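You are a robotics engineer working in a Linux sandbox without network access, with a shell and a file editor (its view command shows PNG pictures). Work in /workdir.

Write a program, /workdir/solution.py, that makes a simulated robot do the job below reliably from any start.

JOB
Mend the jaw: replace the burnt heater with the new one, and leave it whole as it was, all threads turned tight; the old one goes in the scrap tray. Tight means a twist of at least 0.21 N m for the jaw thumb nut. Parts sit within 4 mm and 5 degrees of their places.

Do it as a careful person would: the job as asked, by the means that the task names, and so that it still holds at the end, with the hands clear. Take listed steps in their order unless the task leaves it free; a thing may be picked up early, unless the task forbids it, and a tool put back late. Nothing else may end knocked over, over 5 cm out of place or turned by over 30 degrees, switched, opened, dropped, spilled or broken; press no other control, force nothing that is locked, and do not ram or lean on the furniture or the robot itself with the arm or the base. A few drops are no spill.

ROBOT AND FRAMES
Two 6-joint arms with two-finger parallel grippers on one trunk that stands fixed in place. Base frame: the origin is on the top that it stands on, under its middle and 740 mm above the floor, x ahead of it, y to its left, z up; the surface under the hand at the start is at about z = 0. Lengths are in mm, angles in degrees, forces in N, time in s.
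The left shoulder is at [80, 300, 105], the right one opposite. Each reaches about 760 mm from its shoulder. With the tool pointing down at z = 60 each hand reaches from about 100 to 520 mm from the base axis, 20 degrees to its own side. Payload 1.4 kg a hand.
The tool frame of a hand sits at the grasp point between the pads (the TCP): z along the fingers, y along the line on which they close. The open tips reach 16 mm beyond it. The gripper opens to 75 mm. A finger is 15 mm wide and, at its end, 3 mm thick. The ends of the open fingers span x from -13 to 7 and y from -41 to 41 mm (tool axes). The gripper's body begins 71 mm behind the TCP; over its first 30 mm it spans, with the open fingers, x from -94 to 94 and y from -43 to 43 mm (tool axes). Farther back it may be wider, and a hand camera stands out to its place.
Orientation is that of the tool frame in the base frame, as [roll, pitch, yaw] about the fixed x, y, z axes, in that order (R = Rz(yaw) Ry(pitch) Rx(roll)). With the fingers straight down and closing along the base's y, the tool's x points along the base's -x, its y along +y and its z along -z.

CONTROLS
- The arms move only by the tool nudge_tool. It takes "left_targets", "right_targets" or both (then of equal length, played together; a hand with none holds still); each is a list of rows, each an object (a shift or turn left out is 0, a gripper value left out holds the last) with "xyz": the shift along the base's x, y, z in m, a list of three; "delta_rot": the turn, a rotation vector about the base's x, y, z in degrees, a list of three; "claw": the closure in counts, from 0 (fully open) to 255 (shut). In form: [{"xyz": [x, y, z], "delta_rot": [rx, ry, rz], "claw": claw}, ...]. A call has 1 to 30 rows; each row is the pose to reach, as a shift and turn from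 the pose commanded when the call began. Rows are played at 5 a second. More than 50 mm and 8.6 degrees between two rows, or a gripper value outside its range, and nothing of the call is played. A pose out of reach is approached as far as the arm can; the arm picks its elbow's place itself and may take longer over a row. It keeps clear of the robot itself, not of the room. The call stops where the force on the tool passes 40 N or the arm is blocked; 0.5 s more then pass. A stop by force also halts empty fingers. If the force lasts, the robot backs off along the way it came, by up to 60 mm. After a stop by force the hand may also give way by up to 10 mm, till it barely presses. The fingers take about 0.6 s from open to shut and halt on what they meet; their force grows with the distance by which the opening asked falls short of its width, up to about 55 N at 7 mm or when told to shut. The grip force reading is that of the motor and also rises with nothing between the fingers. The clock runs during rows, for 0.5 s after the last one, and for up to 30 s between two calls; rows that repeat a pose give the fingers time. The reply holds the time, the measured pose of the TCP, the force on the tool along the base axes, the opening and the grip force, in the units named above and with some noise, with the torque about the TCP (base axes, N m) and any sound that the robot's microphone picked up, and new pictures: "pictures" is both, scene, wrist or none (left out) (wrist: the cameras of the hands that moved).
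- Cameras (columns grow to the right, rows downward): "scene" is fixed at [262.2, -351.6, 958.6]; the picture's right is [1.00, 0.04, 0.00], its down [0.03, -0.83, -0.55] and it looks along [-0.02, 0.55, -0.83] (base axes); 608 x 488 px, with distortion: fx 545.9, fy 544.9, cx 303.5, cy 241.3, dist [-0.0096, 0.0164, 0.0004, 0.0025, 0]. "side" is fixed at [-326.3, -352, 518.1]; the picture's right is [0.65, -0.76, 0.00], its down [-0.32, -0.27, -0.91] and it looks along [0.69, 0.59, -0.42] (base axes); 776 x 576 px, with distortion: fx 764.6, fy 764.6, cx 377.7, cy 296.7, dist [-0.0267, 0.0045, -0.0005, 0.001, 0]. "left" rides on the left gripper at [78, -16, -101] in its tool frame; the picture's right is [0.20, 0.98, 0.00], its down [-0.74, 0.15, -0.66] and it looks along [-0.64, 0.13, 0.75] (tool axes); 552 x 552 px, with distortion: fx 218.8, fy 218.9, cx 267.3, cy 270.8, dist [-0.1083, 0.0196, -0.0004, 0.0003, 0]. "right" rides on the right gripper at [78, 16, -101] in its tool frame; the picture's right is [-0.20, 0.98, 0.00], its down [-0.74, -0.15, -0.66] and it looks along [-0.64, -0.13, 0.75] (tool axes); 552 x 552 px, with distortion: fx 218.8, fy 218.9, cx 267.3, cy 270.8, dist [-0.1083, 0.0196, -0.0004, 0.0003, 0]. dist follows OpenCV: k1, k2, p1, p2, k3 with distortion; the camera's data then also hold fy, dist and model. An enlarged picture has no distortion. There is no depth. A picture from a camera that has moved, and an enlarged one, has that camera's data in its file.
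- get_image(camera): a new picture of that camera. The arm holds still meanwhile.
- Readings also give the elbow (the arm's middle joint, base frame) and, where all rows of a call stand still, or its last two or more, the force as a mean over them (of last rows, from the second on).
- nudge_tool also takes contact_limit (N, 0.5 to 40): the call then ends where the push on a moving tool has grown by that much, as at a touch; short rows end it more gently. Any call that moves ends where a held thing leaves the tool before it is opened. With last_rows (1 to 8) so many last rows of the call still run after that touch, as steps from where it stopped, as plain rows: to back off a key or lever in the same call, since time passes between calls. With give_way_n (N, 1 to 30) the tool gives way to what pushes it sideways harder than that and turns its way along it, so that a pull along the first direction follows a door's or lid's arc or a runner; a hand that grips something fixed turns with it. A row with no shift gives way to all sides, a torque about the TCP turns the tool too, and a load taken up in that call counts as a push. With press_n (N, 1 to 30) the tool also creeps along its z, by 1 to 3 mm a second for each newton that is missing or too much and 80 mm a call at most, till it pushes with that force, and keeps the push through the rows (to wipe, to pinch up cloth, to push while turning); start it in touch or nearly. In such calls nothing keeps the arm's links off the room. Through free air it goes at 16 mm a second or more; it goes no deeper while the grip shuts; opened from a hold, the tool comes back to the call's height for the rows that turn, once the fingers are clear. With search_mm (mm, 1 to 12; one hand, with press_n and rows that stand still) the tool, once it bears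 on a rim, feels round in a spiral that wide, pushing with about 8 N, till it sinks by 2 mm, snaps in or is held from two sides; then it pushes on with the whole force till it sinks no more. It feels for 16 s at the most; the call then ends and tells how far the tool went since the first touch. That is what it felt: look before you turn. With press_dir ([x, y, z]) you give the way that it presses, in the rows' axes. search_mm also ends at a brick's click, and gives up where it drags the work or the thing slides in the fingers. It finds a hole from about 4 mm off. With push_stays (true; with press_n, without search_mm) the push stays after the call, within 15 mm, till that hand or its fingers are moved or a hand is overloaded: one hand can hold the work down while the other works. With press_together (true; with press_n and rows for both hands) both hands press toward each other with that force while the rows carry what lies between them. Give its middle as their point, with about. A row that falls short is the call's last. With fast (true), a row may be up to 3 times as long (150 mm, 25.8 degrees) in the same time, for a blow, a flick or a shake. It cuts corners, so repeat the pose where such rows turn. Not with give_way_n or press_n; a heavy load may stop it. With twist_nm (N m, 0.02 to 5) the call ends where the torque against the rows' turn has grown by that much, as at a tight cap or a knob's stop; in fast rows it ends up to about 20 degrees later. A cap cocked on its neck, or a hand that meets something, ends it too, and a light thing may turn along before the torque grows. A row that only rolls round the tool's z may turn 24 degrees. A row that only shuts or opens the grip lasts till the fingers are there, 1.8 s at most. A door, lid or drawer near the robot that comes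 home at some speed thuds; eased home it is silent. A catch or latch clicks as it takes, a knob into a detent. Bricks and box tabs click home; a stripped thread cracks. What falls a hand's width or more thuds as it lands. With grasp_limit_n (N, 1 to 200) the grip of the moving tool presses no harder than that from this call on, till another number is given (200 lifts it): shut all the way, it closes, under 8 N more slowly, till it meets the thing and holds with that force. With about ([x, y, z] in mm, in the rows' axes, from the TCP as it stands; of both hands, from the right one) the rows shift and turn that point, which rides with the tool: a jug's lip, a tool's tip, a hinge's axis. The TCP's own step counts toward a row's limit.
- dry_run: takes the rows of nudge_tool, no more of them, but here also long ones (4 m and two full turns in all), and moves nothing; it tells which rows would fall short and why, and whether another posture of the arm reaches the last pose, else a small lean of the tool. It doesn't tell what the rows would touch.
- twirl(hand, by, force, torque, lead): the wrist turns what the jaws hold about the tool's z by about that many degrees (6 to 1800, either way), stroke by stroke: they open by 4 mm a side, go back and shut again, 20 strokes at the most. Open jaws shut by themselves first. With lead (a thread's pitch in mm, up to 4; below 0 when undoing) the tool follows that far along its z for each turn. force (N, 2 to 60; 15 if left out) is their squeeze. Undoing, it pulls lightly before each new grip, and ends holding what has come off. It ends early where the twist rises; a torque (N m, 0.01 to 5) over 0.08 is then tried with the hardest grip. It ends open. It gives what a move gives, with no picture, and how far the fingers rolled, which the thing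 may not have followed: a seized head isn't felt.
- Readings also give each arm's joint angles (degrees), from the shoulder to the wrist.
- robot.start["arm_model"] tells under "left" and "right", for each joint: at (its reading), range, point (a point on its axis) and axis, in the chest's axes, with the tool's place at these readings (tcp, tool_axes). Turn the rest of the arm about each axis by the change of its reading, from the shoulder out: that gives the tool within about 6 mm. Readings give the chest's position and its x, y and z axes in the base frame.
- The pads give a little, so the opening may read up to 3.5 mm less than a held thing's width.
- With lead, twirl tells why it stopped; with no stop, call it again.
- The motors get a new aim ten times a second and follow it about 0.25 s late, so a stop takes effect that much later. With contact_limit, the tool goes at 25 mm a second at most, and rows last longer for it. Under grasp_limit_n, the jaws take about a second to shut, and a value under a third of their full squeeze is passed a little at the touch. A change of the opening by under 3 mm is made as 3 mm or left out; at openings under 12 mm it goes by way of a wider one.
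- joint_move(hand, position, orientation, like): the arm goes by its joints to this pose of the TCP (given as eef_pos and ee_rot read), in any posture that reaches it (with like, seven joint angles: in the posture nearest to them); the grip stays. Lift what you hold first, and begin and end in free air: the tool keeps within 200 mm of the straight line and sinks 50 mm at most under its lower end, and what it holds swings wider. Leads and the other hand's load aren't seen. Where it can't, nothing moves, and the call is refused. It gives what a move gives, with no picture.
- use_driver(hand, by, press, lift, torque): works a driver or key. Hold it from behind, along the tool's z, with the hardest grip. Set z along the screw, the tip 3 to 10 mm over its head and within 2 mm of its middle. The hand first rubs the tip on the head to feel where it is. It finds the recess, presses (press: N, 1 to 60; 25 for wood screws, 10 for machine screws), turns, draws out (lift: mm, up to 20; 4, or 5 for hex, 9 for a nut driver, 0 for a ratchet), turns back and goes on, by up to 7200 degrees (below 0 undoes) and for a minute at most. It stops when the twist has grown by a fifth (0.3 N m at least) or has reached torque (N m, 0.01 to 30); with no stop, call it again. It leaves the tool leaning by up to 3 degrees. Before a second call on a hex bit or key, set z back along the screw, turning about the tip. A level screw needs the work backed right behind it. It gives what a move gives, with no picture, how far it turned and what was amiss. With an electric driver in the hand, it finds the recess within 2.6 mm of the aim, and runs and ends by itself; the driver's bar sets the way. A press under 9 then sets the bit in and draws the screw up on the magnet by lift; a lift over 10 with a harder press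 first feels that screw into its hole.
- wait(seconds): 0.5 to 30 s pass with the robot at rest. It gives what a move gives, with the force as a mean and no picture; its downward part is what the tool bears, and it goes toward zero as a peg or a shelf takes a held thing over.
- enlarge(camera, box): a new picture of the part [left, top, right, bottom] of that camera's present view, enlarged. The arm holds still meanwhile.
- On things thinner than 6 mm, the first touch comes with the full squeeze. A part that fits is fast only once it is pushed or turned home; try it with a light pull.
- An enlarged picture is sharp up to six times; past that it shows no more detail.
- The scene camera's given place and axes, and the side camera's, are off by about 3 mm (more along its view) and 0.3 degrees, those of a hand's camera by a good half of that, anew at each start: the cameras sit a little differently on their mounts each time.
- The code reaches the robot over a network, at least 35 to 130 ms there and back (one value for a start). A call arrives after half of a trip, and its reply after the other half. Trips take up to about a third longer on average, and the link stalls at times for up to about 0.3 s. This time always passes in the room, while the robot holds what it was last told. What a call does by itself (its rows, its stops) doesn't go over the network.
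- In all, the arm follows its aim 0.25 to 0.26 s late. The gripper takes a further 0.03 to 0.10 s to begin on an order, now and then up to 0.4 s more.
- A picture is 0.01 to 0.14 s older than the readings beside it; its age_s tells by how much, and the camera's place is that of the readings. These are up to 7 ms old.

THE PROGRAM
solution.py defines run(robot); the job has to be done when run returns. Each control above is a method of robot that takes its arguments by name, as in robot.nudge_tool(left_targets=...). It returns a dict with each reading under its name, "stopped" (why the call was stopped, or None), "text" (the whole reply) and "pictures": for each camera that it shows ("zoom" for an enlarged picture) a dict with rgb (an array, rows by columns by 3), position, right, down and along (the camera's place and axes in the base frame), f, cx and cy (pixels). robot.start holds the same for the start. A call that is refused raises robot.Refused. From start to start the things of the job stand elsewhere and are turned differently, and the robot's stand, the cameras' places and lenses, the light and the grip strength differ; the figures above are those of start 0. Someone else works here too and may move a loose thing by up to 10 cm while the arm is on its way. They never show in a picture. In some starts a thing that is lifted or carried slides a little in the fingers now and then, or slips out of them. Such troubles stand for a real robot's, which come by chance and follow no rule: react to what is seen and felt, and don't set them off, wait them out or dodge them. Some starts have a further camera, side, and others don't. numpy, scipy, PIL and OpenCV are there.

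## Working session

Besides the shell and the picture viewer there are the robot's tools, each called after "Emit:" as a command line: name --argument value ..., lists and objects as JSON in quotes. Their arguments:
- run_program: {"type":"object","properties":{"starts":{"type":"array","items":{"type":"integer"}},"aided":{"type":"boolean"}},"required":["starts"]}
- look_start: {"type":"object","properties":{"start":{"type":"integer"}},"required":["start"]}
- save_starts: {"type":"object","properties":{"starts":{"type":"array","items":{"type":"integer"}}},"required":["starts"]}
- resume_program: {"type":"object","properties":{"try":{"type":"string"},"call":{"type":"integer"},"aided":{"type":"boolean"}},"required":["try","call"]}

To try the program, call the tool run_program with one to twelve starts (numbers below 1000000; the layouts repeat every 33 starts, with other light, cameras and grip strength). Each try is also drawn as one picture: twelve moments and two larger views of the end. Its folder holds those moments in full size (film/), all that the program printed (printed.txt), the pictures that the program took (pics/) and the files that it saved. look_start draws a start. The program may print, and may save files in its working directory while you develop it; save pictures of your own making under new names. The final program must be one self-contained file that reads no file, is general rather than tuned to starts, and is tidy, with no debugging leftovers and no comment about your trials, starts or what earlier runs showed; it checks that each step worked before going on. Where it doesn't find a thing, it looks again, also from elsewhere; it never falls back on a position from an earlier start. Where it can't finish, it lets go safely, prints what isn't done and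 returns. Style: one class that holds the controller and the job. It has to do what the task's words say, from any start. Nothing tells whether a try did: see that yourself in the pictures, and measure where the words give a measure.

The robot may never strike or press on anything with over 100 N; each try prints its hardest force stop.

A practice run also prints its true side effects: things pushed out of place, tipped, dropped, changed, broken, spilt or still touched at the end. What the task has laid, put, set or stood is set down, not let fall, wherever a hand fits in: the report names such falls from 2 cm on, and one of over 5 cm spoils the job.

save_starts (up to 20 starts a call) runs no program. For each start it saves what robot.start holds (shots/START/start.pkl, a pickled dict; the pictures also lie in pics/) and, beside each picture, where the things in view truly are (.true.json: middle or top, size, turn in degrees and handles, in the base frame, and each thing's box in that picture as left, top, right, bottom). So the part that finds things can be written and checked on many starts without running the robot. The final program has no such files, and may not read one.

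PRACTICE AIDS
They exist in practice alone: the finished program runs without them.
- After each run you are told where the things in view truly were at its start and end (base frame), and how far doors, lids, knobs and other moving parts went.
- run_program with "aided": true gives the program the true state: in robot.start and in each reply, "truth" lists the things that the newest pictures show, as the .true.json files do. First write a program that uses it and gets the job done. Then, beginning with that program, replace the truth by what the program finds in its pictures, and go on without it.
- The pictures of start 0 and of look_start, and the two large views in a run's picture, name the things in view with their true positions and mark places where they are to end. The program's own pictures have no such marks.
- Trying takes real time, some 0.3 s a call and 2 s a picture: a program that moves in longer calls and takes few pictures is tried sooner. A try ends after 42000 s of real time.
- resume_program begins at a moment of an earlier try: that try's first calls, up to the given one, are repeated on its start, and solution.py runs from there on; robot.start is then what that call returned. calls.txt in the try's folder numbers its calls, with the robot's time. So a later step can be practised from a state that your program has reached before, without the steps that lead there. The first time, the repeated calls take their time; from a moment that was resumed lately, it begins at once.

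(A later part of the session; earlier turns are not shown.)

```bash
cd /workdir && cat src/4_vision.py
```

```text
# ------------------------------------------------------------------------------------------------ pictures

# support is the share of the visible outline that lies on edges in the picture, length how much of it shows,
# and firm the inverse covariance of the shift and turn in the shape's own axes.
Fit = namedtuple('Fit', 'pose support length firm')
CELL = 4  # the mesh, in mm, on which places are tried
LEVELS = range(0, 144, CELL)


def picture_of(data, camera):
    """A picture with its lens and the pose of its camera."""
    rgb = np.ascontiguousarray(data['rgb'][:, :, :3])
    return SimpleNamespace(rgb=rgb, tones=tones_of(rgb), pose=camera, size=np.array(rgb.shape[1::-1]),
                           focal=np.array([data['f'], data.get('fy', data['f'])], float),
                           centre=np.array([data['cx'], data['cy']], float), dist=data.get('dist', (0,) * 5))


def camera_of(data):
    return framed(data['position'], [data[axis] for axis in ('right', 'down', 'along')])


def tones_of(rgb):
    return np.log(cv2.GaussianBlur(rgb.astype(np.float32), (0, 0), 0.7) + 50)


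def shrunk(picture, factor):
    size = np.round(picture.size / factor).astype(int)
    rgb, scale = cv2.resize(picture.rgb, tuple(size), interpolation=cv2.INTER_AREA), size / picture.size
    return SimpleNamespace(rgb=rgb, tones=tones_of(rgb), pose=picture.pose, size=size, focal=picture.focal * scale,
                           centre=(picture.centre + 0.5) * scale - 0.5, dist=picture.dist)


def project(picture, points):
    """The pixels of points in the base frame; what is behind the camera lands far outside."""
    points = apply(inv(picture.pose), points)
    flat = points[..., :2] / np.maximum(points[..., 2:], 1e-3)
    x, y = flat[..., 0], flat[..., 1]
    k1, k2, p1, p2, k3 = picture.dist
    r2 = np.minimum(x * x + y * y, 6)
    skew = np.stack([2 * p1 * x * y + p2 * (r2 + 2 * x * x), p1 * (r2 + 2 * y * y) + 2 * p2 * x * y], axis=-1)
    bent = flat * (1 + r2 * (k1 + r2 * (k2 + r2 * k3)))[..., None] + np.clip(skew, -0.1, 0.1)
    return np.clip(bent * picture.focal + picture.centre, -1e4, 1e4)


def inside(picture, pixels, margin=3):
    return ((pixels > margin) & (pixels < picture.size - 1 - margin)).all(axis=-1)


def sample(image, pixels, border=cv2.BORDER_REPLICATE):
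    return cv2.remap(image, pixels.astype(np.float32), None, cv2.INTER_LINEAR, borderMode=border)


def colours_of(picture):
    """For each named colour a map: 1 where it shows, 0 where it is too dark to tell, else negative."""
    hue, saturation, value = cv2.split(cv2.cvtColor(cv2.GaussianBlur(picture.rgb, (0, 0), 0.6), cv2.COLOR_RGB2HSV))
    dark = value < 45
    shown = {'table': (hue > 55) & (hue < 96) & (saturation > 55) & (value > 30),
             'blue': (hue > 96) & (hue < 128) & (saturation > 90) & (value > 30),
             'red': ((hue < 7) | (hue > 170)) & (saturation > 140) & ~dark,
             'brass': (hue > 7) & (hue < 56) & (saturation > np.where(hue < 33, 145, 190)) & (value > 22),
             'pale': (saturation < 85) & (value > 95),
             'dark': (value < 70) & ((hue < 45) | (hue > 110) | (value < 25))}
    return {name: np.where(mask, 1, np.where(dark, 0, -0.5)).astype(np.float32) for name, mask in shown.items()}


def resting(relief, rim, feet, turns):
    """For a thing turned in one of these ways over each inner cell of a relief: the lowest way, and its height."""
    side = len(relief) - 2 * rim
    heights = np.array([reduce(np.maximum, (relief[i:i + side, j:j + side] - drop for i, j, drop in cells))
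                        for cells in (np.round(apply(turn, feet) / (CELL, CELL, 1)).astype(np.int16) + np.int16(
                            [rim, rim, 0]) for turn in turns)])
    return heights.argmin(axis=0), heights.min(axis=0)


def colours_above(picture, table, names):
    """For each named colour, how it shows at each of the LEVELS over a mesh of points on the table."""
    colours = colours_of(picture)
    layers = [project(picture, table + z * UP).astype(np.float32) for z in LEVELS]
    return {name: np.dstack([sample(cv2.blur(colours[name], (3, 3)), pixels, cv2.BORDER_CONSTANT) for pixels in layers])
            for name in names}


def scan(picture, kind, things, middle, reach, highest):
    """Where round middle a thing's colours match best, as it would rest on the table or on the things, with scores."""
    patches = [(colour, apply(kind.ways[0], points)) for colour, points in kind.patches + kind.border]
    rim = int(max(np.abs(points[:, :2]).max() for _, points in patches) * 1.5 / CELL) + 1
    line = np.arange(-(reach // CELL) - rim, reach // CELL + rim + 1) * CELL
    table, side = lattice(line + middle[0], line + middle[1], 0), len(line)
    relief = np.maximum(300 - free_run(things, table + 300 * UP, table), 0).reshape(side, side).astype(np.int16)
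    table = table.reshape(side, side, 3)
    shown = colours_above(picture, table, {colour for colour, _ in patches})
    if 'table' in shown:  # next to other things, any colour but the thing's own will do for its border
        crowded = cv2.dilate(np.uint8((relief > 0) & (relief < 70)), np.ones((15, 15))) > 0
        shown['table'][crowded] = np.maximum(shown['table'][crowded], -shown[patches[0][0]][crowded])
    cells = np.mgrid[rim:side - rim, rim:side - rim]
    best, poses = np.full(cells[0].shape, -9.0), np.zeros((*cells[0].shape, 4, 4))
    for yaw in range(0, 360, 6):
        turns = np.array([pose(turn=yaw * UP) @ pose(turn=tilt) for tilt in kind.tilts])
        tilt, height = resting(relief, rim, kind.feet, turns)
        start = (cells[0] * side + cells[1]) * len(LEVELS) + np.minimum(height + CELL // 2, highest) // CELL
        score = np.linalg.norm(kind.tilts, axis=1)[tilt] / -300 - 2 * (height > highest)
        for colour, points in patches:
            offsets = np.round(np.einsum('tij,pj->pti', turns[:, :3, :3], points) / CELL).astype(int)
            for offset in offsets @ (side * len(LEVELS), len(LEVELS), 1):
                score += shown[colour].take(start + offset[tilt]) / (len(points) * len(patches))
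        better = score > best
        best[better], poses[better] = score[better], turns[tilt[better]]
        poses[better, 2, 3] = height[better]
    far = np.hypot(*(cells - side // 2)) * CELL / reach if highest else 0
    for _ in range(6 if highest else 4):
        i, j = np.unravel_index((best - far ** 2 / 2).argmax(), best.shape)
        yield best[i, j], pose(table[i + rim, j + rim]) @ poses[i, j]
        cv2.circle(best, (int(j), int(i)), max(rim // 4, 5), -9, -1)


def likeness(picture, patches, T, others):
    """The share of the patches in view that have their colour, or are too dark to tell."""
    colours, seen = colours_of(picture), []
    for colour, points in patches:
        points = apply(T, points)
        pixels = project(picture, points)
        pixels = pixels[inside(picture, pixels) & ~hidden_by(others, points, picture.pose[:3, 3])].astype(int)
        seen += list(colours[colour][pixels[:, 1], pixels[:, 0]])
    return float(np.mean(np.array(seen) >= 0)) if seen else 1.0


def outline(picture, shape, T, others):
    """The edge points that show: where they are on the shape, their pixels, directions across, and weights."""
    eye, rows = apply(inv(T), picture.pose[:3, 3]), shape.edges
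    front1, front2 = (((eye - rows[:, :3]) * rows[:, k:k + 3]).sum(1) > 0 for k in (6, 9))
    rows = rows[((front1 != front2) | (front1 & (rows[:, 12] > 0))) & (rows[:, 13] > 0)]
    rows = rows[inside(picture, project(picture, apply(T, rows[:, :3])))]
    rows = rows[~hidden_by(others, apply(T, rows[:, :3]), picture.pose[:3, 3])]
    rows = rows[~hidden_by(shape, rows[:, :3], eye)]
    pixels = project(picture, apply(T, rows[:, :3]))
    along = project(picture, apply(T, rows[:, :3] + rows[:, 3:6] * rows[:, 14:])) - pixels
    length = np.linalg.norm(along, axis=1) + 1e-9
    return rows[:, :3], pixels, along[:, ::-1] * (1, -1) / length[:, None], rows[:, 13] * np.minimum(length, 6) / 4


def colour_steps(picture, pixels, across, reach):
    """Offsets and strengths of the steps in colour on short lines across an outline."""
    offsets = np.arange(-reach - 2, reach + 3)
    lines = pixels[:, None] + offsets[None, :, None] * across[:, None]
    profile = sum(sample(picture.tones, lines + k * across[:, None, ::-1] * (1, -1)) for k in (-1.5, 0, 1.5)) / 3
    slope = np.linalg.norm(profile[:, 2:] - profile[:, :-2], axis=2)
    before, here, after = slope[:, :-2], slope[:, 1:-1], slope[:, 2:]
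    peak = (here >= before) & (here > after)
    exact = offsets[2:-2] + np.where(peak, 0.5 * (before - after) / np.minimum(before - 2 * here + after, -1e-9), 0)
    return exact, np.where(peak, here ** 2 / (here ** 2 + 0.15 ** 2), 0)


def ridges_of(picture):
    """For each of eight directions, a blurred map of the edges that face that way."""
    smooth = cv2.GaussianBlur(picture.tones, (0, 0), 0.8)
    dx, dy = (cv2.Sobel(smooth, cv2.CV_32F, *order, scale=0.25) for order in ((1, 0), (0, 1)))
    xx, yy, xy = (dx * dx).sum(2), (dy * dy).sum(2), (dx * dy).sum(2)
    strength = (xx + yy) / (cv2.GaussianBlur(xx + yy, (0, 0), 2.5) * 2 + 0.12 ** 2)
    angle = np.arctan2(2 * xy, xx - yy)
    ridges = np.array([cv2.GaussianBlur(strength * np.exp(4 * (np.cos(angle - k * math.pi / 4) - 1)), (0, 0), 1.6)
                       for k in range(8)])
    return ridges - 0.6 * ridges.mean(axis=0)


def refine(picture, shape, T, guess, spread, others, widths=(4, 3, 2, 1.4, 1, 1)):
    """Draws a shape from pose T onto the nearest edges; spread is how far from guess it may be, in its own axes."""
    middle, spread = pose(middle_of(shape)), np.asarray(spread, float)
    for width in widths:
        points, pixels, across, weight = outline(picture, shape, T, others)
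        if len(points) < 8:
            return Fit(T, 0.0, 0.0, np.diag(spread ** -2))
        offset, strength = colour_steps(picture, pixels, across, int(3 * width + 1))
        nudged = (T @ middle @ pose(*np.split(step, 2)) @ inv(middle) for step in np.eye(6) / 100)
        slopes = np.stack([((project(picture, apply(U, points)) - pixels) * across).sum(1) * 100 for U in nudged], 1)
        away, step, rows = gap(np.eye(4), inv(guess @ middle) @ T @ middle), np.zeros(6), np.arange(len(points))
        for _ in range(6):
            match = strength * np.exp(-0.5 * ((offset - (slopes @ step)[:, None]) / width) ** 2)
            best = match.argmax(axis=1)
            trust = weight * match[rows, best] / (4 * width ** 2)
            firm = slopes.T @ (slopes * trust[:, None]) + np.diag(spread ** -2)
            step = np.linalg.solve(firm, slopes.T @ (trust * offset[rows, best]) - away / spread ** 2)
        T = T @ middle @ pose(*np.split(step, 2)) @ inv(middle)
    return Fit(T, float(weight @ match[rows, best] / weight.sum()), weight.sum(), firm)


def merit(fit):
    return fit.support * fit.length ** 0.4


def fit_shape(picture, shape, guess, slack, spread, others=NOTHING):
    """Slides a shape's outline over the picture by up to slack mm; of about equal fits it takes the nearest."""
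    eye, middle = picture.pose[:3, 3], apply(guess, middle_of(shape))
    view = (middle - eye) / norm(middle - eye)
    per_mm = picture.focal[0] / max((middle - eye) @ picture.pose[:3, 2], 30)
    coarse = shrunk(picture, np.clip(slack * per_mm / 16, 1, 3))
    per_mm *= coarse.size[0] / picture.size[0]
    reach = int(slack * per_mm) + 2
    points, _, across, weight = (part[::len(part) // 350 + 1] for part in outline(coarse, shape, guess, others))
    ridges = np.pad(ridges_of(coarse), ((0, 0), (2 * reach,) * 2, (2 * reach,) * 2))
    ways = np.round(np.arctan2(across[:, 1], across[:, 0]) * 8 / math.pi).astype(int) % 8
    places = []
    for turn, depth in itertools.product((0, -3, 3) if slack > 9 else (0,), (0, -0.5, 0.5) if len(points) else ()):
        trial = pose(middle + view * depth * slack, view * turn) @ pose(-middle) @ guess
        corners = np.clip(project(coarse, apply(trial, points)).round().astype(int) + reach,
                          0, coarse.size + 2 * reach - 1)
        score = sum(w * ridges[k, v:v + 2 * reach + 1, u:u + 2 * reach + 1]
                    for (u, v), k, w in zip(corners, ways, weight))
        tops = sorted(np.argwhere(score == cv2.dilate(score, np.ones((7, 7)))), key=lambda top: -score[tuple(top)])
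        places += [(score[v, u], pose(picture.pose[:3, :2] @ (u - reach, v - reach) / per_mm) @ trial)
                   for v, u in tops[:2]]
    starts = [guess] + [trial for _, trial in sorted(places, key=lambda place: -place[0])[:3]]
    fits = [refine(coarse, shape, T, guess, spread, others, (3, 2, 1.4, 1)) for T in starts]
    fits = [refine(picture, shape, fit.pose, guess, spread, others, (2.5, 1.6, 1, 1))
            for fit in fits if merit(fit) >= 0.8 * max(map(merit, fits))]
    return max(fits, key=lambda fit: merit(fit) * (1 - 0.12 * norm(apply(fit.pose, middle_of(shape)) - middle) / slack))


def fit_lying(picture, shape, place, ways, slack, spread, others):
    """The best fit of a shape that lies at a place in one of these ways; spread is in the axes of the place."""
    fits = ((fit_shape(picture, placed(shape, way), place, slack, spread, others), way) for way in ways)
    return max((fit._replace(pose=fit.pose @ way) for fit, way in fits), key=merit)


def in_sight(picture, shape, T, others):
    """The share of a shape that is in the picture and not hidden by others."""
    points = apply(T, shape.edges[::4, :3])
    return np.mean(inside(picture, project(picture, points)) & ~hidden_by(others, points, picture.pose[:3, 3]))


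def convincing(picture, kind, fit, others, share):
    """Whether a fitted thing has its edges and colours in the picture, and this share of it is in sight."""
    return (fit.support > kind.faint and in_sight(picture, kind.shape, fit.pose, others) > share
            and likeness(picture, kind.patches, fit.pose, others) > 0.6)


def zoom_box(picture, shape, T, slack):
    """The part of a picture that holds the shape and some room round it, or None if it is out of view."""
    points = apply(T, shape.edges[::4, :3])
    pixels = project(picture, points)
    keep = inside(picture, pixels)
    if keep.mean() < 0.25:
        return None
    per_mm = picture.focal[0] / np.linalg.norm(points[keep] - picture.pose[:3, 3], axis=1)[:, None]
    low, high = (pixels[keep] - slack * per_mm - 4).min(axis=0), (pixels[keep] + slack * per_mm + 4).max(axis=0)
    half = np.minimum(max((high - low).max() / 2, 60 * per_mm.mean(), 45), picture.size / 2)
    middle = np.clip((low + high) / 2, half, picture.size - half)
    return [int(side) for side in (*(middle - half), *(middle + half))]
```

```bash
cd /workdir && cat src/5_arm.py
```

```text
# ------------------------------------------------------------------------------------------------ the arm

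# How far off the readings may be: the joints' zeros, their sag, the place and heading of the arm's foot,
# the seat of the hand, and last the play that changes from one pose to the next.
ERROR_SPREAD = np.r_[[2] * 6, [1.5] * 4, 7, 7, 3, 0.5, [0.6] * 3, [0.25] * 3, [0.6] * 3, [0.2] * 3]


def arm_of(start, hand):
    model, chest = start['arm_model'][hand], framed(start['chest position'], start['chest axes'])
    used = np.flatnonzero(np.linalg.norm(model['axis'], axis=1) > 0.5)
    at, limits, axes, points = (np.array(model[key], float)[used] for key in ('at', 'range', 'axis', 'point'))
    limits[2, 0] = max(limits[2, 0], 28)  # the elbow is never stretched out
    return SimpleNamespace(used=used, at=at, limits=limits, axes=axes @ chest[:3, :3].T, points=apply(chest, points),
                           tool=chest @ framed(model['tcp'], model['tool_axes']))


def reading_of(readings, hand):
    turn = Rotation.from_euler('xyz', readings[f'{hand}_ee_rot'], degrees=True)
    return pose(readings[f'{hand}_eef_pos'], turn.as_rotvec(degrees=True))


def forward(arm, angles):
    """The tool's pose at these joint angles, and its shift and turn for a degree of each joint."""
    T, axes, points = np.eye(4), [], []
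    for axis, point, angle in zip(arm.axes, arm.points, angles - arm.at):
        axes.append(T[:3, :3] @ axis)
        points.append(apply(T, point))
        T = T @ pose(point, axis * angle) @ pose(-point)
    T = T @ arm.tool
    return T, np.vstack([np.radians(np.cross(axes, T[:3, 3] - points)).T, np.transpose(axes)])


def outward(arm, T):
    """The bearing of a pose from the arm's foot."""
    return bearing(T[:3, 3] - arm.points[0])


def heading(arm, T):
    """Which way the hand faces, counted on from straight outward so that the wrist can follow."""
    return outward(arm, T) + wrap(bearing(T[:, 1]) - 90 - outward(arm, T))


def inverse(arm, target):
    """The joint angles for this pose, and how many degrees they keep from their limits (below zero: out of reach)."""
    angles = arm.at.copy()
    swing = outward(arm, target) - outward(arm, arm.tool)
    angles[0] += swing * arm.axes[0, 2]
    angles[5] += (heading(arm, target) - heading(arm, arm.tool) - swing) * arm.axes[5, 2]
    for _ in range(12):
        T, slopes = forward(arm, angles)
        miss = gap(T, target)
        if norm(miss) < 0.3:
            return angles, float(np.minimum(angles - arm.limits[:, 0], arm.limits[:, 1] - angles).min())
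        step = np.linalg.solve(slopes.T @ slopes + 1e-3 * np.eye(6), slopes.T @ miss)
        angles = angles + step * min(1, 30 / np.abs(step).max())
    return angles, -90.0


def within_limits(arm, target, margin):
    """The pose at the target's place that is turned as nearly like it as the joints allow."""
    low, high = arm.limits[:, 0] + margin, arm.limits[:, 1] - margin
    angles, weights = np.clip(inverse(arm, target)[0], low, high), np.diag([10, 10, 10, 1, 1, 1])
    for _ in range(6):
        T, slopes = forward(arm, angles)
        bounds = np.maximum(low - angles, -20), np.minimum(high - angles, 20)
        angles = angles + lsq_linear(weights @ slopes, weights @ gap(T, target), bounds, 'bvls').x
    return forward(arm, angles)[0]


def error_terms(arm, angles):
    """How each of the unknown errors shifts and turns the true hand away from its reading."""
    T, slopes = forward(arm, angles)
    weight_at = T[:3, :3] @ (-44, 0, -130)
    load = -np.degrees(slopes[2] + np.radians(np.cross(slopes[3:].T, weight_at))[:, 2]) / 300
    swivel = np.r_[np.radians(np.cross(UP, T[:3, 3] - arm.tool[:3, 3])), UP]
    return np.column_stack([slopes, (slopes * load)[:, 1:5], np.eye(6)[:, :3], swivel,
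                            np.kron(np.eye(2), T[:3, :3]), np.eye(6)])


def between(arm, start, end, mm, degrees):
    """Poses on the way from start to end, at most so far apart, with the wrist rolling the way that it can."""
    roll = (heading(arm, end) - heading(arm, start)) * UP
    rest = gap(stepped(start, np.r_[0, 0, 0, roll]), end)
    count = math.ceil(max(norm(rest[:3]) / mm, (norm(roll) + norm(rest[3:])) / degrees, 1e-6))
    return [stepped(stepped(start, np.r_[0, 0, 0, roll] * k / count), rest * k / count) for k in range(1, count + 1)]
```

```bash
cd /workdir && cat src/6_job.py
```

```text
# ------------------------------------------------------------------------------------------------ the job

HANDS = ('left', 'right')
STROKE = 210  # how far the wrist turns a nut in one grip
LOOSE = 7  # how high over its seat a nut stands on the tip of its stud
TIGHT = 0.3  # the twist in N m that counts as tight, with room for the wrist's own friction


def grasps(points, yaws, leans, rolls=(0,), per_lean=1 / 8):
    """Poses of the hand in a part's axes, each with a cost for tilting and for being off the first point and yaw."""
    return [(math.dist(point, points[0]) / 8 + abs(lean) * per_lean + abs(roll) / 3 + (yaw != yaws[0]) / 2,
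             pose(point, (roll, 0, 0)) @ hand_pose((0, 0, 0), yaw, lean))
            for point, yaw, lean, roll in itertools.product(points, yaws, leans, rolls)]


# How a loose part is handled: its width, the opening of the fingers, their squeeze, how far it may shift and turn
# between them, the grasps to choose from, and the costs of the yaws at which it is set down in front of the jaw.
Grip = namedtuple('Grip', 'width opening squeeze play grasps yaws')
NUT_GRIP = Grip(27.4, 42, 55, (12, 12, 12, 2, 2, 0.01),
                grasps([(0, 0, 21)], range(0, 360, 30), range(-144, 181, 36), per_lean=0.5), {0: 0})
HEATER_GRIP = Grip(12.2, 28, 50, (12, 0.3, 0.03, 0.01, 0.3, 0.2),
                   grasps(lattice(sorted(range(-46, 60, 15), key=abs), (0,), 0), (0, 180), (0, 10, 20, 30, -20)),
                   {0: 0, 70: 7, -70: 7, 180: 15})
BAR_GRIP = Grip(13.5, 34, 50, (12, 0.3, 3, 0.1, 2, 0.2),
                grasps([(0, 0, 22.5)], (180, 0), (0, 10, 20, 30, -20), (0, 12, -12, 24, -24)),
                {90: 0, -90: 0, 0: 8, 180: 8})
GRIPS = {'bar': BAR_GRIP, 'burnt heater': HEATER_GRIP, 'new heater': HEATER_GRIP, **dict.fromkeys(STUDS, NUT_GRIP)}

# the tilts at which a nut may be let go on the table, each with the tilt at which it then comes to rest
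NUT_TILTS = {0: 0, ON_SIDE: ON_SIDE, -ON_SIDE: -ON_SIDE, 108: ON_SIDE, -108: -ON_SIDE, 180: 180}


class JawMender:
    """Controls the arm and does the job. A step that has to be begun anew raises InterruptedError."""

    def __init__(self, robot):
        self.robot, self.readings = robot, robot.start
        self.lenses = {name: picture_of(data, camera_of(data)) for name, data in robot.start['pictures'].items()}
        self.mounts = {hand: inv(reading_of(robot.start, hand)) @ self.lenses[hand].pose for hand in HANDS}
        self.mishaps = InterruptedError, robot.Refused
        self.hand = self.arm = self.reading = None
        self.eye = np.eye(4)
        self.errors, self.doubt = np.zeros(len(ERROR_SPREAD)), np.diag(ERROR_SPREAD ** 2)
        self.places = {'robot': np.eye(4)}
        self.leads = {}  # for a part that is sought: where it was lost, and then the sightings that led to nothing
        self.held = self.in_hand = None
        self.tries, self.dice = 0, np.random.default_rng(0)

    # ---------------------------------------------------------------- where the hand is

    def note(self, readings):
        self.readings, self.reading = readings, reading_of(readings, self.hand)

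    def opening(self):
        return self.readings[f'{self.hand}_gripper_width']

    def terms(self):
        return error_terms(self.arm, np.array(self.readings[f'{self.hand}_joint angles'])[self.arm.used])

    def tool(self):
        """The true pose of the hand, as far as it is known."""
        return stepped(self.reading, self.terms() @ self.errors)

    def aim(self, target):
        """The reading at which the hand truly is at the target, and the joints' margin there."""
        reading = stepped(target, -self.terms() @ self.errors)
        angles, margin = inverse(self.arm, reading)
        return stepped(target, -error_terms(self.arm, angles) @ self.errors), margin

    def doubt_at(self, T):
        """By about how many mm the hand's place may be misjudged at this pose."""
        terms = error_terms(self.arm, inverse(self.arm, T)[0])[:3, :-6]
        return math.sqrt(np.trace(terms @ self.doubt[:-6, :-6] @ terms.T))

    def place_of(self, name):
        return self.tool() @ self.in_hand if name == self.held else self.places[name]

    def things(self, *but):
        """All that stands about, as one shape."""
        return union(*(placed(KINDS[name].shape, T) for name, T in self.places.items() if name not in but))

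    def body(self):
        """The hand with what it holds, in the tool's axes."""
        load = placed(KINDS[self.held].shape, self.in_hand) if self.held else NOTHING
        return union(hand_shape(self.opening()), CAMERA, load)

    # ---------------------------------------------------------------- moving

    def send(self, steps, claw=None, **options):
        """Plays shifts and turns counted from the present pose; tells whether the call was stopped."""
        rows = [{'xyz': list(step[:3] / 1000), 'delta_rot': list(step[3:])} for step in steps]
        if claw is not None:
            rows[0]['claw'] = round(255 * (1 - claw / 75))
        self.note(self.robot.nudge_tool(**{f'{self.hand}_targets': rows}, **options))
        if self.held and claw is None and self.opening() < GRIPS[self.held].width - 6:
            name, last, self.held = self.held, self.place_of(self.held), None
            seat = self.seat_near(name, last, 7)
            self.places[name] = levelled(last, KINDS[name].ways[0][2, 3]) if seat is None else seat
            raise InterruptedError(f'the {name} slipped from the fingers')
        return bool(self.readings['stopped'])

    def follow(self, waypoints, mm=30, **options):
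        """Moves through true poses in rows of so many mm; tells whether the arm was stopped on the way."""
        waypoints = [self.tool(), *waypoints]
        path = [T for ends in zip(waypoints, waypoints[1:]) for T in between(self.arm, *ends, mm, 7.5)]
        for first in range(0, len(path), 30):
            rows = path[first:first + 30]
            stopped = self.send([gap(self.reading, self.aim(T)[0]) for T in rows], **options)
            if stopped or norm(gap(self.tool(), rows[-1])[:3]) > 30:
                return True
        return False

    def settle(self, target, within=0.9):
        """Moves straight to a pose nearby and takes out what the soft joints leave over."""
        for _ in range(3):
            if norm(gap(self.tool(), target)) < within:
                break
            if self.follow([target], mm=12):
                raise InterruptedError('the hand met something')

    def leant(self, T):
        """This pose, with the fingers leaning by as much as the wrist needs to get there."""
        reading, margin = self.aim(T)
        return T if margin > 4 else stepped(within_limits(self.arm, reading, 4), gap(reading, T))

    def off_robot(self, T):
        """This pose, moved ahead as far as the hand needs to be well clear of the robot's own body."""
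        body = self.body()
        while clearance(placed(body, self.leant(T)), ROBOT_BODY) < 30:
            T = pose((8, 0, 0)) @ T
        return T

    def clear_height(self, T, body, things):
        """How high the hand has to be over this pose for it and its load to have room."""
        room = (8 if self.held else 13) + min(1.5 * self.doubt_at(T), 20)
        for _ in range(16):
            shape = placed(body, self.leant(T))
            missing = room - min(clearance(shape, things, room), shape.edges[:, 2].min())
            if missing < 1:
                break
            T = raised(T, min(missing + 1, 10))
        return T[2, 3]

    def way_to(self, target):
        """A way to a pose that is clear of the things. A load is carried no higher than it has to be."""
        start, body, things = self.tool(), self.body(), self.things('leaflet', 'robot')
        level = (min if self.held else max)(start[2, 3], target[2, 3])
        way = [raised(T, level - T[2, 3]) for T in (start, *between(self.arm, start, target, 12 if self.held else 25, 12))]
        way[1:-1] = map(self.off_robot, way[1:-1])
        heights = [self.clear_height(T, body, things) for T in way]
        heights[0], heights[-1] = max(heights[0], start[2, 3]), max(heights[-1], target[2, 3])
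        return [self.leant(raised(T, height - T[2, 3])) for T, height in zip(way, maximum_filter1d(heights, 3))]

    def travel(self, target):
        """Goes to a pose, slowly with a load. Where the arm falls short of a row, the way is laid anew."""
        for _ in range(3):
            if not self.follow([*self.way_to(target), target], 8 if self.held else 30):
                return self.settle(target, within=2)
            if self.readings['stopped']:
                break
        raise InterruptedError('the arm was stopped on its way')

    def rise(self, by):
        self.follow([self.leant(backed(self.tool(), by))], mm=6)

    def lower(self, target, beyond):
        """Feels its way down to a pose and so much beyond it; tells how far above the pose it came to rest."""
        limit = 6
        for _ in range(3):
            stopped = self.follow([raised(target, -beyond)], mm=2, contact_limit=limit)
            short = self.tool()[2, 3] - target[2, 3]
            if short < (2.5 if stopped else 1.5) or (stopped and limit > 6):
                break
            limit = 10 if stopped else limit
        return short

    def roll(self, by, rise=0, rate=22, **options):
        """Turns the hand about the upright through its fingers; tells whether it was stopped."""
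        start, axis = self.tool(), -self.reading[:3, 2]
        origin = self.aim(start)[0]
        for count in range(math.ceil(abs(by) / rate), 31):
            steps = np.outer(np.arange(count + 1) / count, (0, 0, rise, 0, 0, by))
            shifts = np.array([gap(origin, self.aim(stepped(start, step))[0])[:3] for step in steps])
            if np.linalg.norm(np.diff(shifts, axis=0), axis=1).max() < 1.9:  # more, and a row is not a pure roll
                break
        return self.send(np.c_[shifts, np.outer(steps[:, 5], axis)][1:], **options)

    def open(self, width):
        if self.held:
            self.places[self.held], self.held = self.place_of(self.held), None
        self.send([np.zeros(6)], claw=width)

    def shut(self, name, squeeze=None):
        """Shuts the fingers on a part and checks by their opening that they have it."""
        grip = GRIPS[name]
        self.send([np.zeros(6)], claw=0, grasp_limit_n=squeeze or grip.squeeze)
        if abs(self.opening() - grip.width) > 3:
            raise InterruptedError(f'the fingers missed the {name}')
        self.leads.pop(name, None)
        self.held, self.in_hand = name, centred(inv(self.tool()) @ self.places.pop(name))

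    # ---------------------------------------------------------------- looking

    def shoot(self, camera, part=None):
        if camera == self.hand:
            self.note(self.robot.wait(seconds=0.5))
        reply = self.robot.enlarge(camera=camera, box=part) if part else self.robot.get_image(camera=camera)
        data = reply['pictures']['zoom' if part else camera]
        return picture_of(data, self.tool() @ self.eye @ self.mounts[camera] if camera == self.hand else camera_of(data))

    def zoom(self, camera, shape, T, slack):
        """An enlarged picture of a shape, or None where it would be out of view."""
        lens = self.lenses[camera]
        if camera == self.hand:
            lens.pose = self.tool() @ self.eye @ self.mounts[camera]
        part = zoom_box(lens, shape, T, slack)
        return part and self.shoot(camera, part)

    def in_the_way(self, *but):
        """All that may hide the named things from a camera."""
        if not self.hand:
            return self.things(*but)
        load = placed(KINDS[self.held].shape, self.in_hand) if self.held not in (None, *but) else NOTHING
        return union(self.things(*but), placed(union(hand_shape(self.opening()), load), self.tool()))

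    def calibrate_eye(self):
        """Measures where the hand's camera truly sits, from where it sees the open fingers."""
        fingers = hand_shape(self.opening())
        picture = self.zoom(self.hand, edges_of(fingers), self.tool(), 6)
        fit = fit_shape(picture, fingers, self.tool(), 7, (5, 5, 5, 0.2, 0.2, 0.2))
        if fit.support > 0.6:
            self.eye = inv(fit.pose) @ self.tool() @ self.eye
        return fit.support > 0.6

    def take_fix(self, slack=6, parts=('bar',)):
        """Learns from a picture of the jaw where the hand truly is; tells whether the jaw was made out."""
        jaw = self.places['jaw']
        parts = [name for name in parts if self.is_home(name)]
        landmark = union(JAW.shape, *(placed(KINDS[name].shape, inv(jaw) @ self.places[name]) for name in parts))
        picture = self.zoom(self.hand, landmark, jaw, slack + 4)
        if not picture:
            return False
        spread = np.r_[[slack] * 3, [1 + slack / 6] * 3]
        fit = fit_shape(picture, landmark, jaw, slack, spread, self.in_the_way('jaw', *parts))
        if fit.support < 0.5 or fit.length < 200:
            return False
        tool, terms = self.tool(), self.terms()
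        lever = np.kron(np.eye(2), jaw[:3, :3])
        lever[:3, 3:] = np.radians(np.cross(jaw[:3, :3].T, tool[:3, 3] - apply(jaw, middle_of(landmark)))).T
        noise = lever @ np.linalg.inv(fit.firm) @ lever.T + np.diag([0.1] * 3 + [0.04] * 3) ** 2
        seen = gap(tool, jaw @ inv(fit.pose) @ tool) + self.errors[-6:]
        self.errors[-6:] = self.doubt[-6:] = self.doubt[:, -6:] = 0
        self.doubt[-6:, -6:] = np.diag(ERROR_SPREAD[-6:] ** 2)
        gain = self.doubt @ terms.T @ np.linalg.inv(terms @ self.doubt @ terms.T + noise)
        self.errors += gain @ seen
        self.doubt -= gain @ terms @ self.doubt
        return True

    def measure(self, name, slack=5):
        """Measures a thing near the place where it is thought to be; tells whether it is there."""
        kind, place, others = KINDS[name], self.place_of(name), self.in_the_way(name)
        picture = self.zoom(self.hand, kind.shape, place, slack + 3)
        if not picture:
            return False
        if name == self.held:
            frame, spread = place, np.minimum(GRIPS[name].play, slack)
        else:
            tilt = 2 if kind is NUT else 0.2 + slant(place[:3, 2]) / 6
            depth = slack / 2 if place[2, 3] > 35 else (self.doubt_at(place) + tilt) / 2
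            frame, spread = levelled(place, place[2, 3]), np.array([slack, slack, depth, tilt, tilt, 5])
            if kind.shape is HEATER:  # it is round, and too thin for its depth to be seen
                spread[2:4] = 0.02
        fit = fit_lying(picture, kind.shape, frame, [inv(frame) @ place], slack, spread, others)
        if not convincing(picture, kind, fit, others, 0.15):
            return False
        if name == self.held:
            self.in_hand = inv(self.tool()) @ fit.pose
        else:
            self.places[name] = fit.pose
        return True

    def sightings(self, name, kind, camera, middle, reach):
< truncated lines 283-453 >
...r its goal. The bar crosses the jaw's edge lengthwise, so it cannot tip over it."""
        jaw, tool = self.places['jaw'], self.tool()
        if self.held == 'bar' and self.near_jaw(tool, 45) != self.near_jaw(goal, 45):
            turn = wrap(bearing(jaw[:, 1]) - bearing(tool[:, 1]) + 90)
            self.travel(stepped(tool, np.r_[jaw[:3, 3] + 114 * UP - tool[:3, 3], 0, 0, turn]))
        self.travel(self.leant(raised(goal, height) @ inv(self.in_hand)))
        self.hold_over(goal, height, 3)

    def insert(self, goal, height):
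        """Lowers the held part into a close fit from so high above it, and checks by touch that it got there."""
        self.carry_over(goal, height + 12)
        for _ in range(2):
            self.hold_over(goal, height, 1.2)
            if self.lower(goal @ inv(self.in_hand), 4) < 3.5:
                return
            self.rise(6)
        raise InterruptedError(f'the {self.held} did not go down')

    def let_go(self):
        """Opens the fingers, takes them off the part and looks where it lies."""
        name = self.held
        self.open(GRIPS[name].opening)
        self.rise(30)
        if self.near_jaw(self.tool()):
            self.take_fix(parts=())
        if not self.measure(name, 8):
            raise InterruptedError(f'the {name} is not where it was put')

    def set_down(self, goal, height):
        """Lowers the held part from so high above its goal till it is borne, and lets go."""
        self.carry_over(goal, height)
        if self.lower(goal @ inv(self.in_hand), 15) > 15:
            self.rise(height)
            raise InterruptedError(f'the {self.held} did not go down')
        self.let_go()

    def free_places(self, name):
        """Other poses on the table in front of the jaw in which a part has room, each with its cost."""
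        kind, jaw, here = KINDS[name], self.places['jaw'], self.place_of(name)
        things = union(self.things(name), placed(kind.shape, levelled(here)))
        if name in STUDS and self.is_home('bar'):
            things = union(things, placed(BAR.shape, jaw @ pose((0, -140, 0), 90 * UP)))
        places = []
        for yaw, cost in GRIPS[name].yaws.items():
            found = []
            for x, y in itertools.product(range(-240, 241, 30), range(-90, -200, -25)):
                place = jaw @ pose((x, y, 0), yaw * UP) @ kind.ways[0]
                room = clearance(placed(kind.shape, place), things, 35)
                if room > 22 and norm((place[:3, 3] - self.arm.points[0])[:2]) > 150:
                    found.append((cost + norm((place - here)[:2, 3]) / 25 + (35 - room) / 10, place))
            places += sorted(found, key=itemgetter(0))[:30 // len(GRIPS[name].yaws)]
        return places

    def nut_goals(self, name, places):
        """How the held nut is set down: upright if it can be, else so that it can be taken more squarely next time."""
        def cost_of(option):
            goal, fallen, least = option
            cost = self.choose_goal(name, inv(self.in_hand), [(0, goal)])[0]
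            if cost < math.inf:
                cost += cheapest(NUT_GRIP.grasps, lambda grasp: self.awkwardness(name, fallen @ grasp))[0] - least
            return cost

        options = []
        for tilt, final in NUT_TILTS.items():
            way, fallen = grounded(NUT_SHAPE, (0, tilt, 0)), grounded(NUT_SHAPE, (0, final, 0))
            least = max(abs(final) - 37, 0) / 2  # the lean that the next grasp is bound to have costs this much
            for (cost, place), yaw in itertools.product(places, range(0, 360, 30)):
                spot = pose(place[:3, 3], (outward(self.arm, place) + yaw) * UP)
                options.append((cost + least + abs(tilt - final) / 6, (spot @ way, spot @ fallen, least)))
        best = cheapest(options, cost_of)[1]
        return [(0, best[0])] if best else []

    def park(self, name):
        """Sets a part down on the table."""
        goals = self.free_places(name)
        if name != self.held:
            self.pick(name, () if name in STUDS else goals)
        self.set_down(self.best_of(self.nut_goals(name, goals) if name in STUDS else goals), 20)

    def fetch(self, name, goals=()):
        """Takes a part up squarely; one that lies askew is first set down on the table."""
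        for _ in range(4):
            level = slant(self.places[name][:3, 2]) < 8
            self.pick(name, goals if level else ())
            if level and (name not in STUDS or slant(-self.in_hand[:3, 2]) < 8):
                return
            self.park(name)
        raise InterruptedError(f'the {name} cannot be taken squarely')

    def facing(self, goal, yaw):
        """The goal of a held nut, turned about its axis so that the hand faces so far from straight outward."""
        now = heading(self.arm, self.tool()) - bearing(self.place_of(self.held)[:, 0])
        return pose(goal[:3, 3], (outward(self.arm, goal) + yaw - now) * UP)

    # ---------------------------------------------------------------- the threads

    def nut_height(self, name):
        return (self.place_of(name) - self.home(name))[2, 3]

    def over_nut(self, name, yaw):
        """The hand's pose on a nut that is on its stud, facing so far from straight outward."""
        home = self.home(name)
        return hand_pose(home[:3, 3] + (self.nut_height(name) + 19) * UP, outward(self.arm, home) + yaw)

    def straddle(self, name, yaw):
        """Puts the open fingers round a nut on its stud; tells how high over its seat the nut stands."""
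        self.open(GRIPS[name].opening)
        if norm(gap(self.tool(), self.over_nut(name, yaw))[:3]) > 8:
            self.travel(self.leant(raised(self.over_nut(name, yaw), 32)))
            self.take_fix(10)
            self.settle(raised(self.over_nut(name, yaw), 20), within=1.5)
        else:
            if self.doubt_at(self.tool()) > 0.6:
                self.take_fix()
            self.roll(heading(self.arm, self.over_nut(name, yaw)) - heading(self.arm, self.tool()))
        self.settle(self.over_nut(name, yaw), within=1.8)
        self.take_fix()
        if not self.measure(name) or not self.is_seated(name):
            raise InterruptedError(f'the {name} is not on its stud')
        self.places[name] = raised(self.home(name), self.nut_height(name))
        return self.nut_height(name)

    def unscrew(self, name):
        """Turns a nut until a light pull lifts it off its stud; ends holding it."""
        for _ in range(25):
            height = self.straddle(name, -STROKE / 2)
            self.shut(name, None if height > 1 else 200)
            self.roll(STROKE, rise=PITCH * STROKE / 360)
            if height > LOOSE - 2:
                before = self.tool()
                self.follow([raised(before, 9)], mm=1.5, contact_limit=9)
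                if self.measure(name, 8) and self.nut_height(name) > height + 5:
                    return
                self.follow([before])
        raise RuntimeError(f'the {name} does not come off')

    def tighten(self, name):
        """Turns a nut that is nearly down until the pads slip on it; tells whether that took a twist to spare."""
        self.shut(name)
        self.roll(30 - STROKE, rise=-0.7, rate=9, twist_nm=0.2)
        twists = []
        for _ in range(6):
            self.roll(-4)
            twists.append(self.readings[f'{self.hand}_torque'][2])
            if len(twists) > 1 and not 0.12 < np.mean(twists[-2:]) < 0.55:
                break
        print(f'{name}: twist {np.mean(twists[-4:]):.2f} N m')
        return np.mean(twists[-4:]) > TIGHT

    # ---------------------------------------------------------------- the steps

    def use(self, hand):
        self.hand, self.arm = hand, arm_of(self.robot.start, hand)
        self.note(self.robot.wait(seconds=0.5))

    def survey(self):
        """Finds the jaw, takes the arm nearest to it, and finds the new heater and the tray."""
        for hand in HANDS:
            self.use(hand)
            start = self.tool()
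            around = [hand_pose(start[:3, 3] + 110 * UP, yaw, 20) for yaw in (0, -50, 50)]
            found = self.find('jaw', CLOSED_JAW, (300, 0), 520, [None, *around], sure=0)
            if norm(gap(self.tool(), start)) > 5:
                self.travel(start)
            if found:
                break
        else:
            raise RuntimeError('the jaw was not found')
        self.places['jaw'] = jaw = levelled(self.places['jaw'])
        self.places.update({name: self.home(name) for name in ('bar', 'burnt heater', *STUDS)})
        self.use(min(HANDS, key=lambda hand: norm(arm_of(self.robot.start, hand).points[0] - jaw[:3, 3])))
        calibrated = self.calibrate_eye()
        for lookout in self.lookouts(((0, -15, 0), (-40, -50, 30), (40, -50, -30))):
            self.travel(self.leant(raised(lookout, -20)))
            calibrated = calibrated or self.calibrate_eye()
            if calibrated and self.take_fix(30, parts=('bar', 'burnt heater', *STUDS)):
                break
        else:
            raise RuntimeError('the jaw cannot be made out from the hand')
        self.find_leaflet()
        self.find_big('rest', FULL_REST)
        self.places['new heater'] = self.places['rest'] @ ON_REST
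        self.find_big('tray', TRAY)

    def take_off(self, name):
        """Takes a nut or the bar off the jaw and sets it down in front of it."""
        if name in STUDS and self.is_seated(name):
            self.unscrew(name)
        part, jaw = placed(KINDS[name].shape, self.place_of(name)), placed(CLOSED_JAW.shape, self.places['jaw'])
        if name == self.held or clearance(part, jaw) < 8:
            self.park(name)

    def in_tray(self, name):
        ends = apply(inv(self.places['tray']) @ self.places[name], [(-55, 0, 0), (105, 0, 0)])
        return (np.abs(ends) < (106, 56, 28)).all()

    def tray_places(self):
        return [(0, self.places['tray'] @ pose(turn=yaw * UP) @ pose((-25, 0, 14.5))) for yaw in (0, 180)]

    def scrap(self, name):
        if self.in_tray(name):
            return
        self.fetch(name, self.tray_places())
        self.travel(self.leant(raised(self.best_of(self.tray_places()), 50) @ inv(self.in_hand)))
        if not self.measure('tray', 25):
            self.find_big('tray', TRAY)
        self.set_down(self.best_of(self.tray_places()), 39)
        self.measure('tray', 8)
        if not self.in_tray(name):
            raise InterruptedError(f'the {name} does not lie in the tray')

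    def lay_in(self, name):
        """Lays the heater in the groove a little short of its end, and slides it home."""
        home = self.home(name)
        self.fetch(name, [(0, home)])
        self.insert(self.best_of([(0, home)]) @ pose((4.5, 0, 0)), 12)
        self.follow([pose(home[:3, :3] @ (-9, 0, 0.7)) @ self.tool()], mm=1.5, contact_limit=8)
        self.in_hand = inv(self.tool()) @ home
        self.let_go()
        if not self.is_home(name, mm=2.5):
            raise InterruptedError(f'the {name} does not lie in its groove')

    def close(self, name):
        """Lowers the bar over its studs onto the heater."""
        self.fetch(name, [(0, self.home(name))])
        self.insert(self.best_of([(0, self.home(name))]), 27)
        self.in_hand = inv(self.tool()) @ self.home(name)
        self.let_go()
        if not self.is_home(name, mm=2.5):
            raise InterruptedError(f'the {name} does not sit on the jaw')

    def screw_on(self, name):
        """Starts a nut on its stud under a light push, runs it down with a light grip and tightens it."""
        if not self.is_seated(name):
            self.fetch(name)
            self.insert(self.facing(raised(self.home(name), LOOSE), STROKE / 2), 7)
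            self.roll(-STROKE, rise=-3)
        heights = []
        for _ in range(25):
            heights.append(self.straddle(name, STROKE / 2))
            stalled = len(heights) > 4 and heights[-1] > heights[-5] - 1
            if heights[-1] < (2.5 if stalled else 1):
                if self.tighten(name):
                    return
            elif stalled:
                self.unscrew(name)
                raise InterruptedError(f'the {name} does not run down its thread')
            else:
                self.shut(name, 20)
                self.roll(-STROKE, rise=-1.5)
        raise RuntimeError(f'the {name} does not get tight')

    def is_carrying(self):
        """Whether the hand holds a part that is clear of its seat in the jaw."""
        return self.held and norm(gap(self.home(self.held), self.place_of(self.held))[:3]) > LOOSE + 1

    def recover(self, name):
        """After a mishap, sets the part down if it is still carried, or else gets clear and finds it again."""
        if self.is_carrying():
            self.park(name)
        else:
            self.open(GRIPS[name].opening)
            self.rise(25)
            self.seek(name)

    def persist(self, step, name):
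        """Does a step with a part, and begins it anew after each mishap."""
        for self.tries in range(10):
            try:
                if self.tries:
                    self.recover(name)
                return step(name)
            except self.mishaps as mishap:
                print(mishap)
        raise RuntimeError(f'too many mishaps with the {name}')

    def withdraw(self):
        self.open(NUT_GRIP.opening)
        self.rise(45)
        self.travel(self.leant(self.lookouts([(0, -60, 0)])[0]))
        self.take_fix(parts=())
        for name in ('bar', *STUDS):
            if not self.measure(name) or not self.is_home(name, mm=4, degrees=6):
                raise RuntimeError(f'the {name} is not in its place')

    def give_up(self):
        """Sets down what is carried, in a free place or else right there, and takes the open hand away."""
        with contextlib.suppress(*self.mishaps):
            if self.is_carrying():
                self.park(self.held)
        with contextlib.suppress(*self.mishaps):
            if self.is_carrying():
                self.lower(raised(self.tool(), -self.place_of(self.held)[2, 3]), 15)
            self.open(max(self.opening(), NUT_GRIP.opening))
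            self.rise(50)

    def mend(self):
        """Does the steps in their order; where one fails, it tells what is left undone."""
        steps = [*((self.take_off, name) for name in (*STUDS, 'bar')), (self.scrap, 'burnt heater'),
                 (self.lay_in, 'new heater'), (self.close, 'bar'), *((self.screw_on, name) for name in STUDS)]
        try:
            self.survey()
            while steps:
                self.persist(*steps[0])
                del steps[0]
            self.withdraw()
            print('The jaw is mended.')
        except (RuntimeError, *self.mishaps) as reason:
            print(f'The jaw is not mended: {reason}.')
            for step, name in steps:
                print(f"Not done: {step.__name__.replace('_', ' ')} ({name})")
            self.give_up()


def run(robot):
    JawMender(robot).mend()
```

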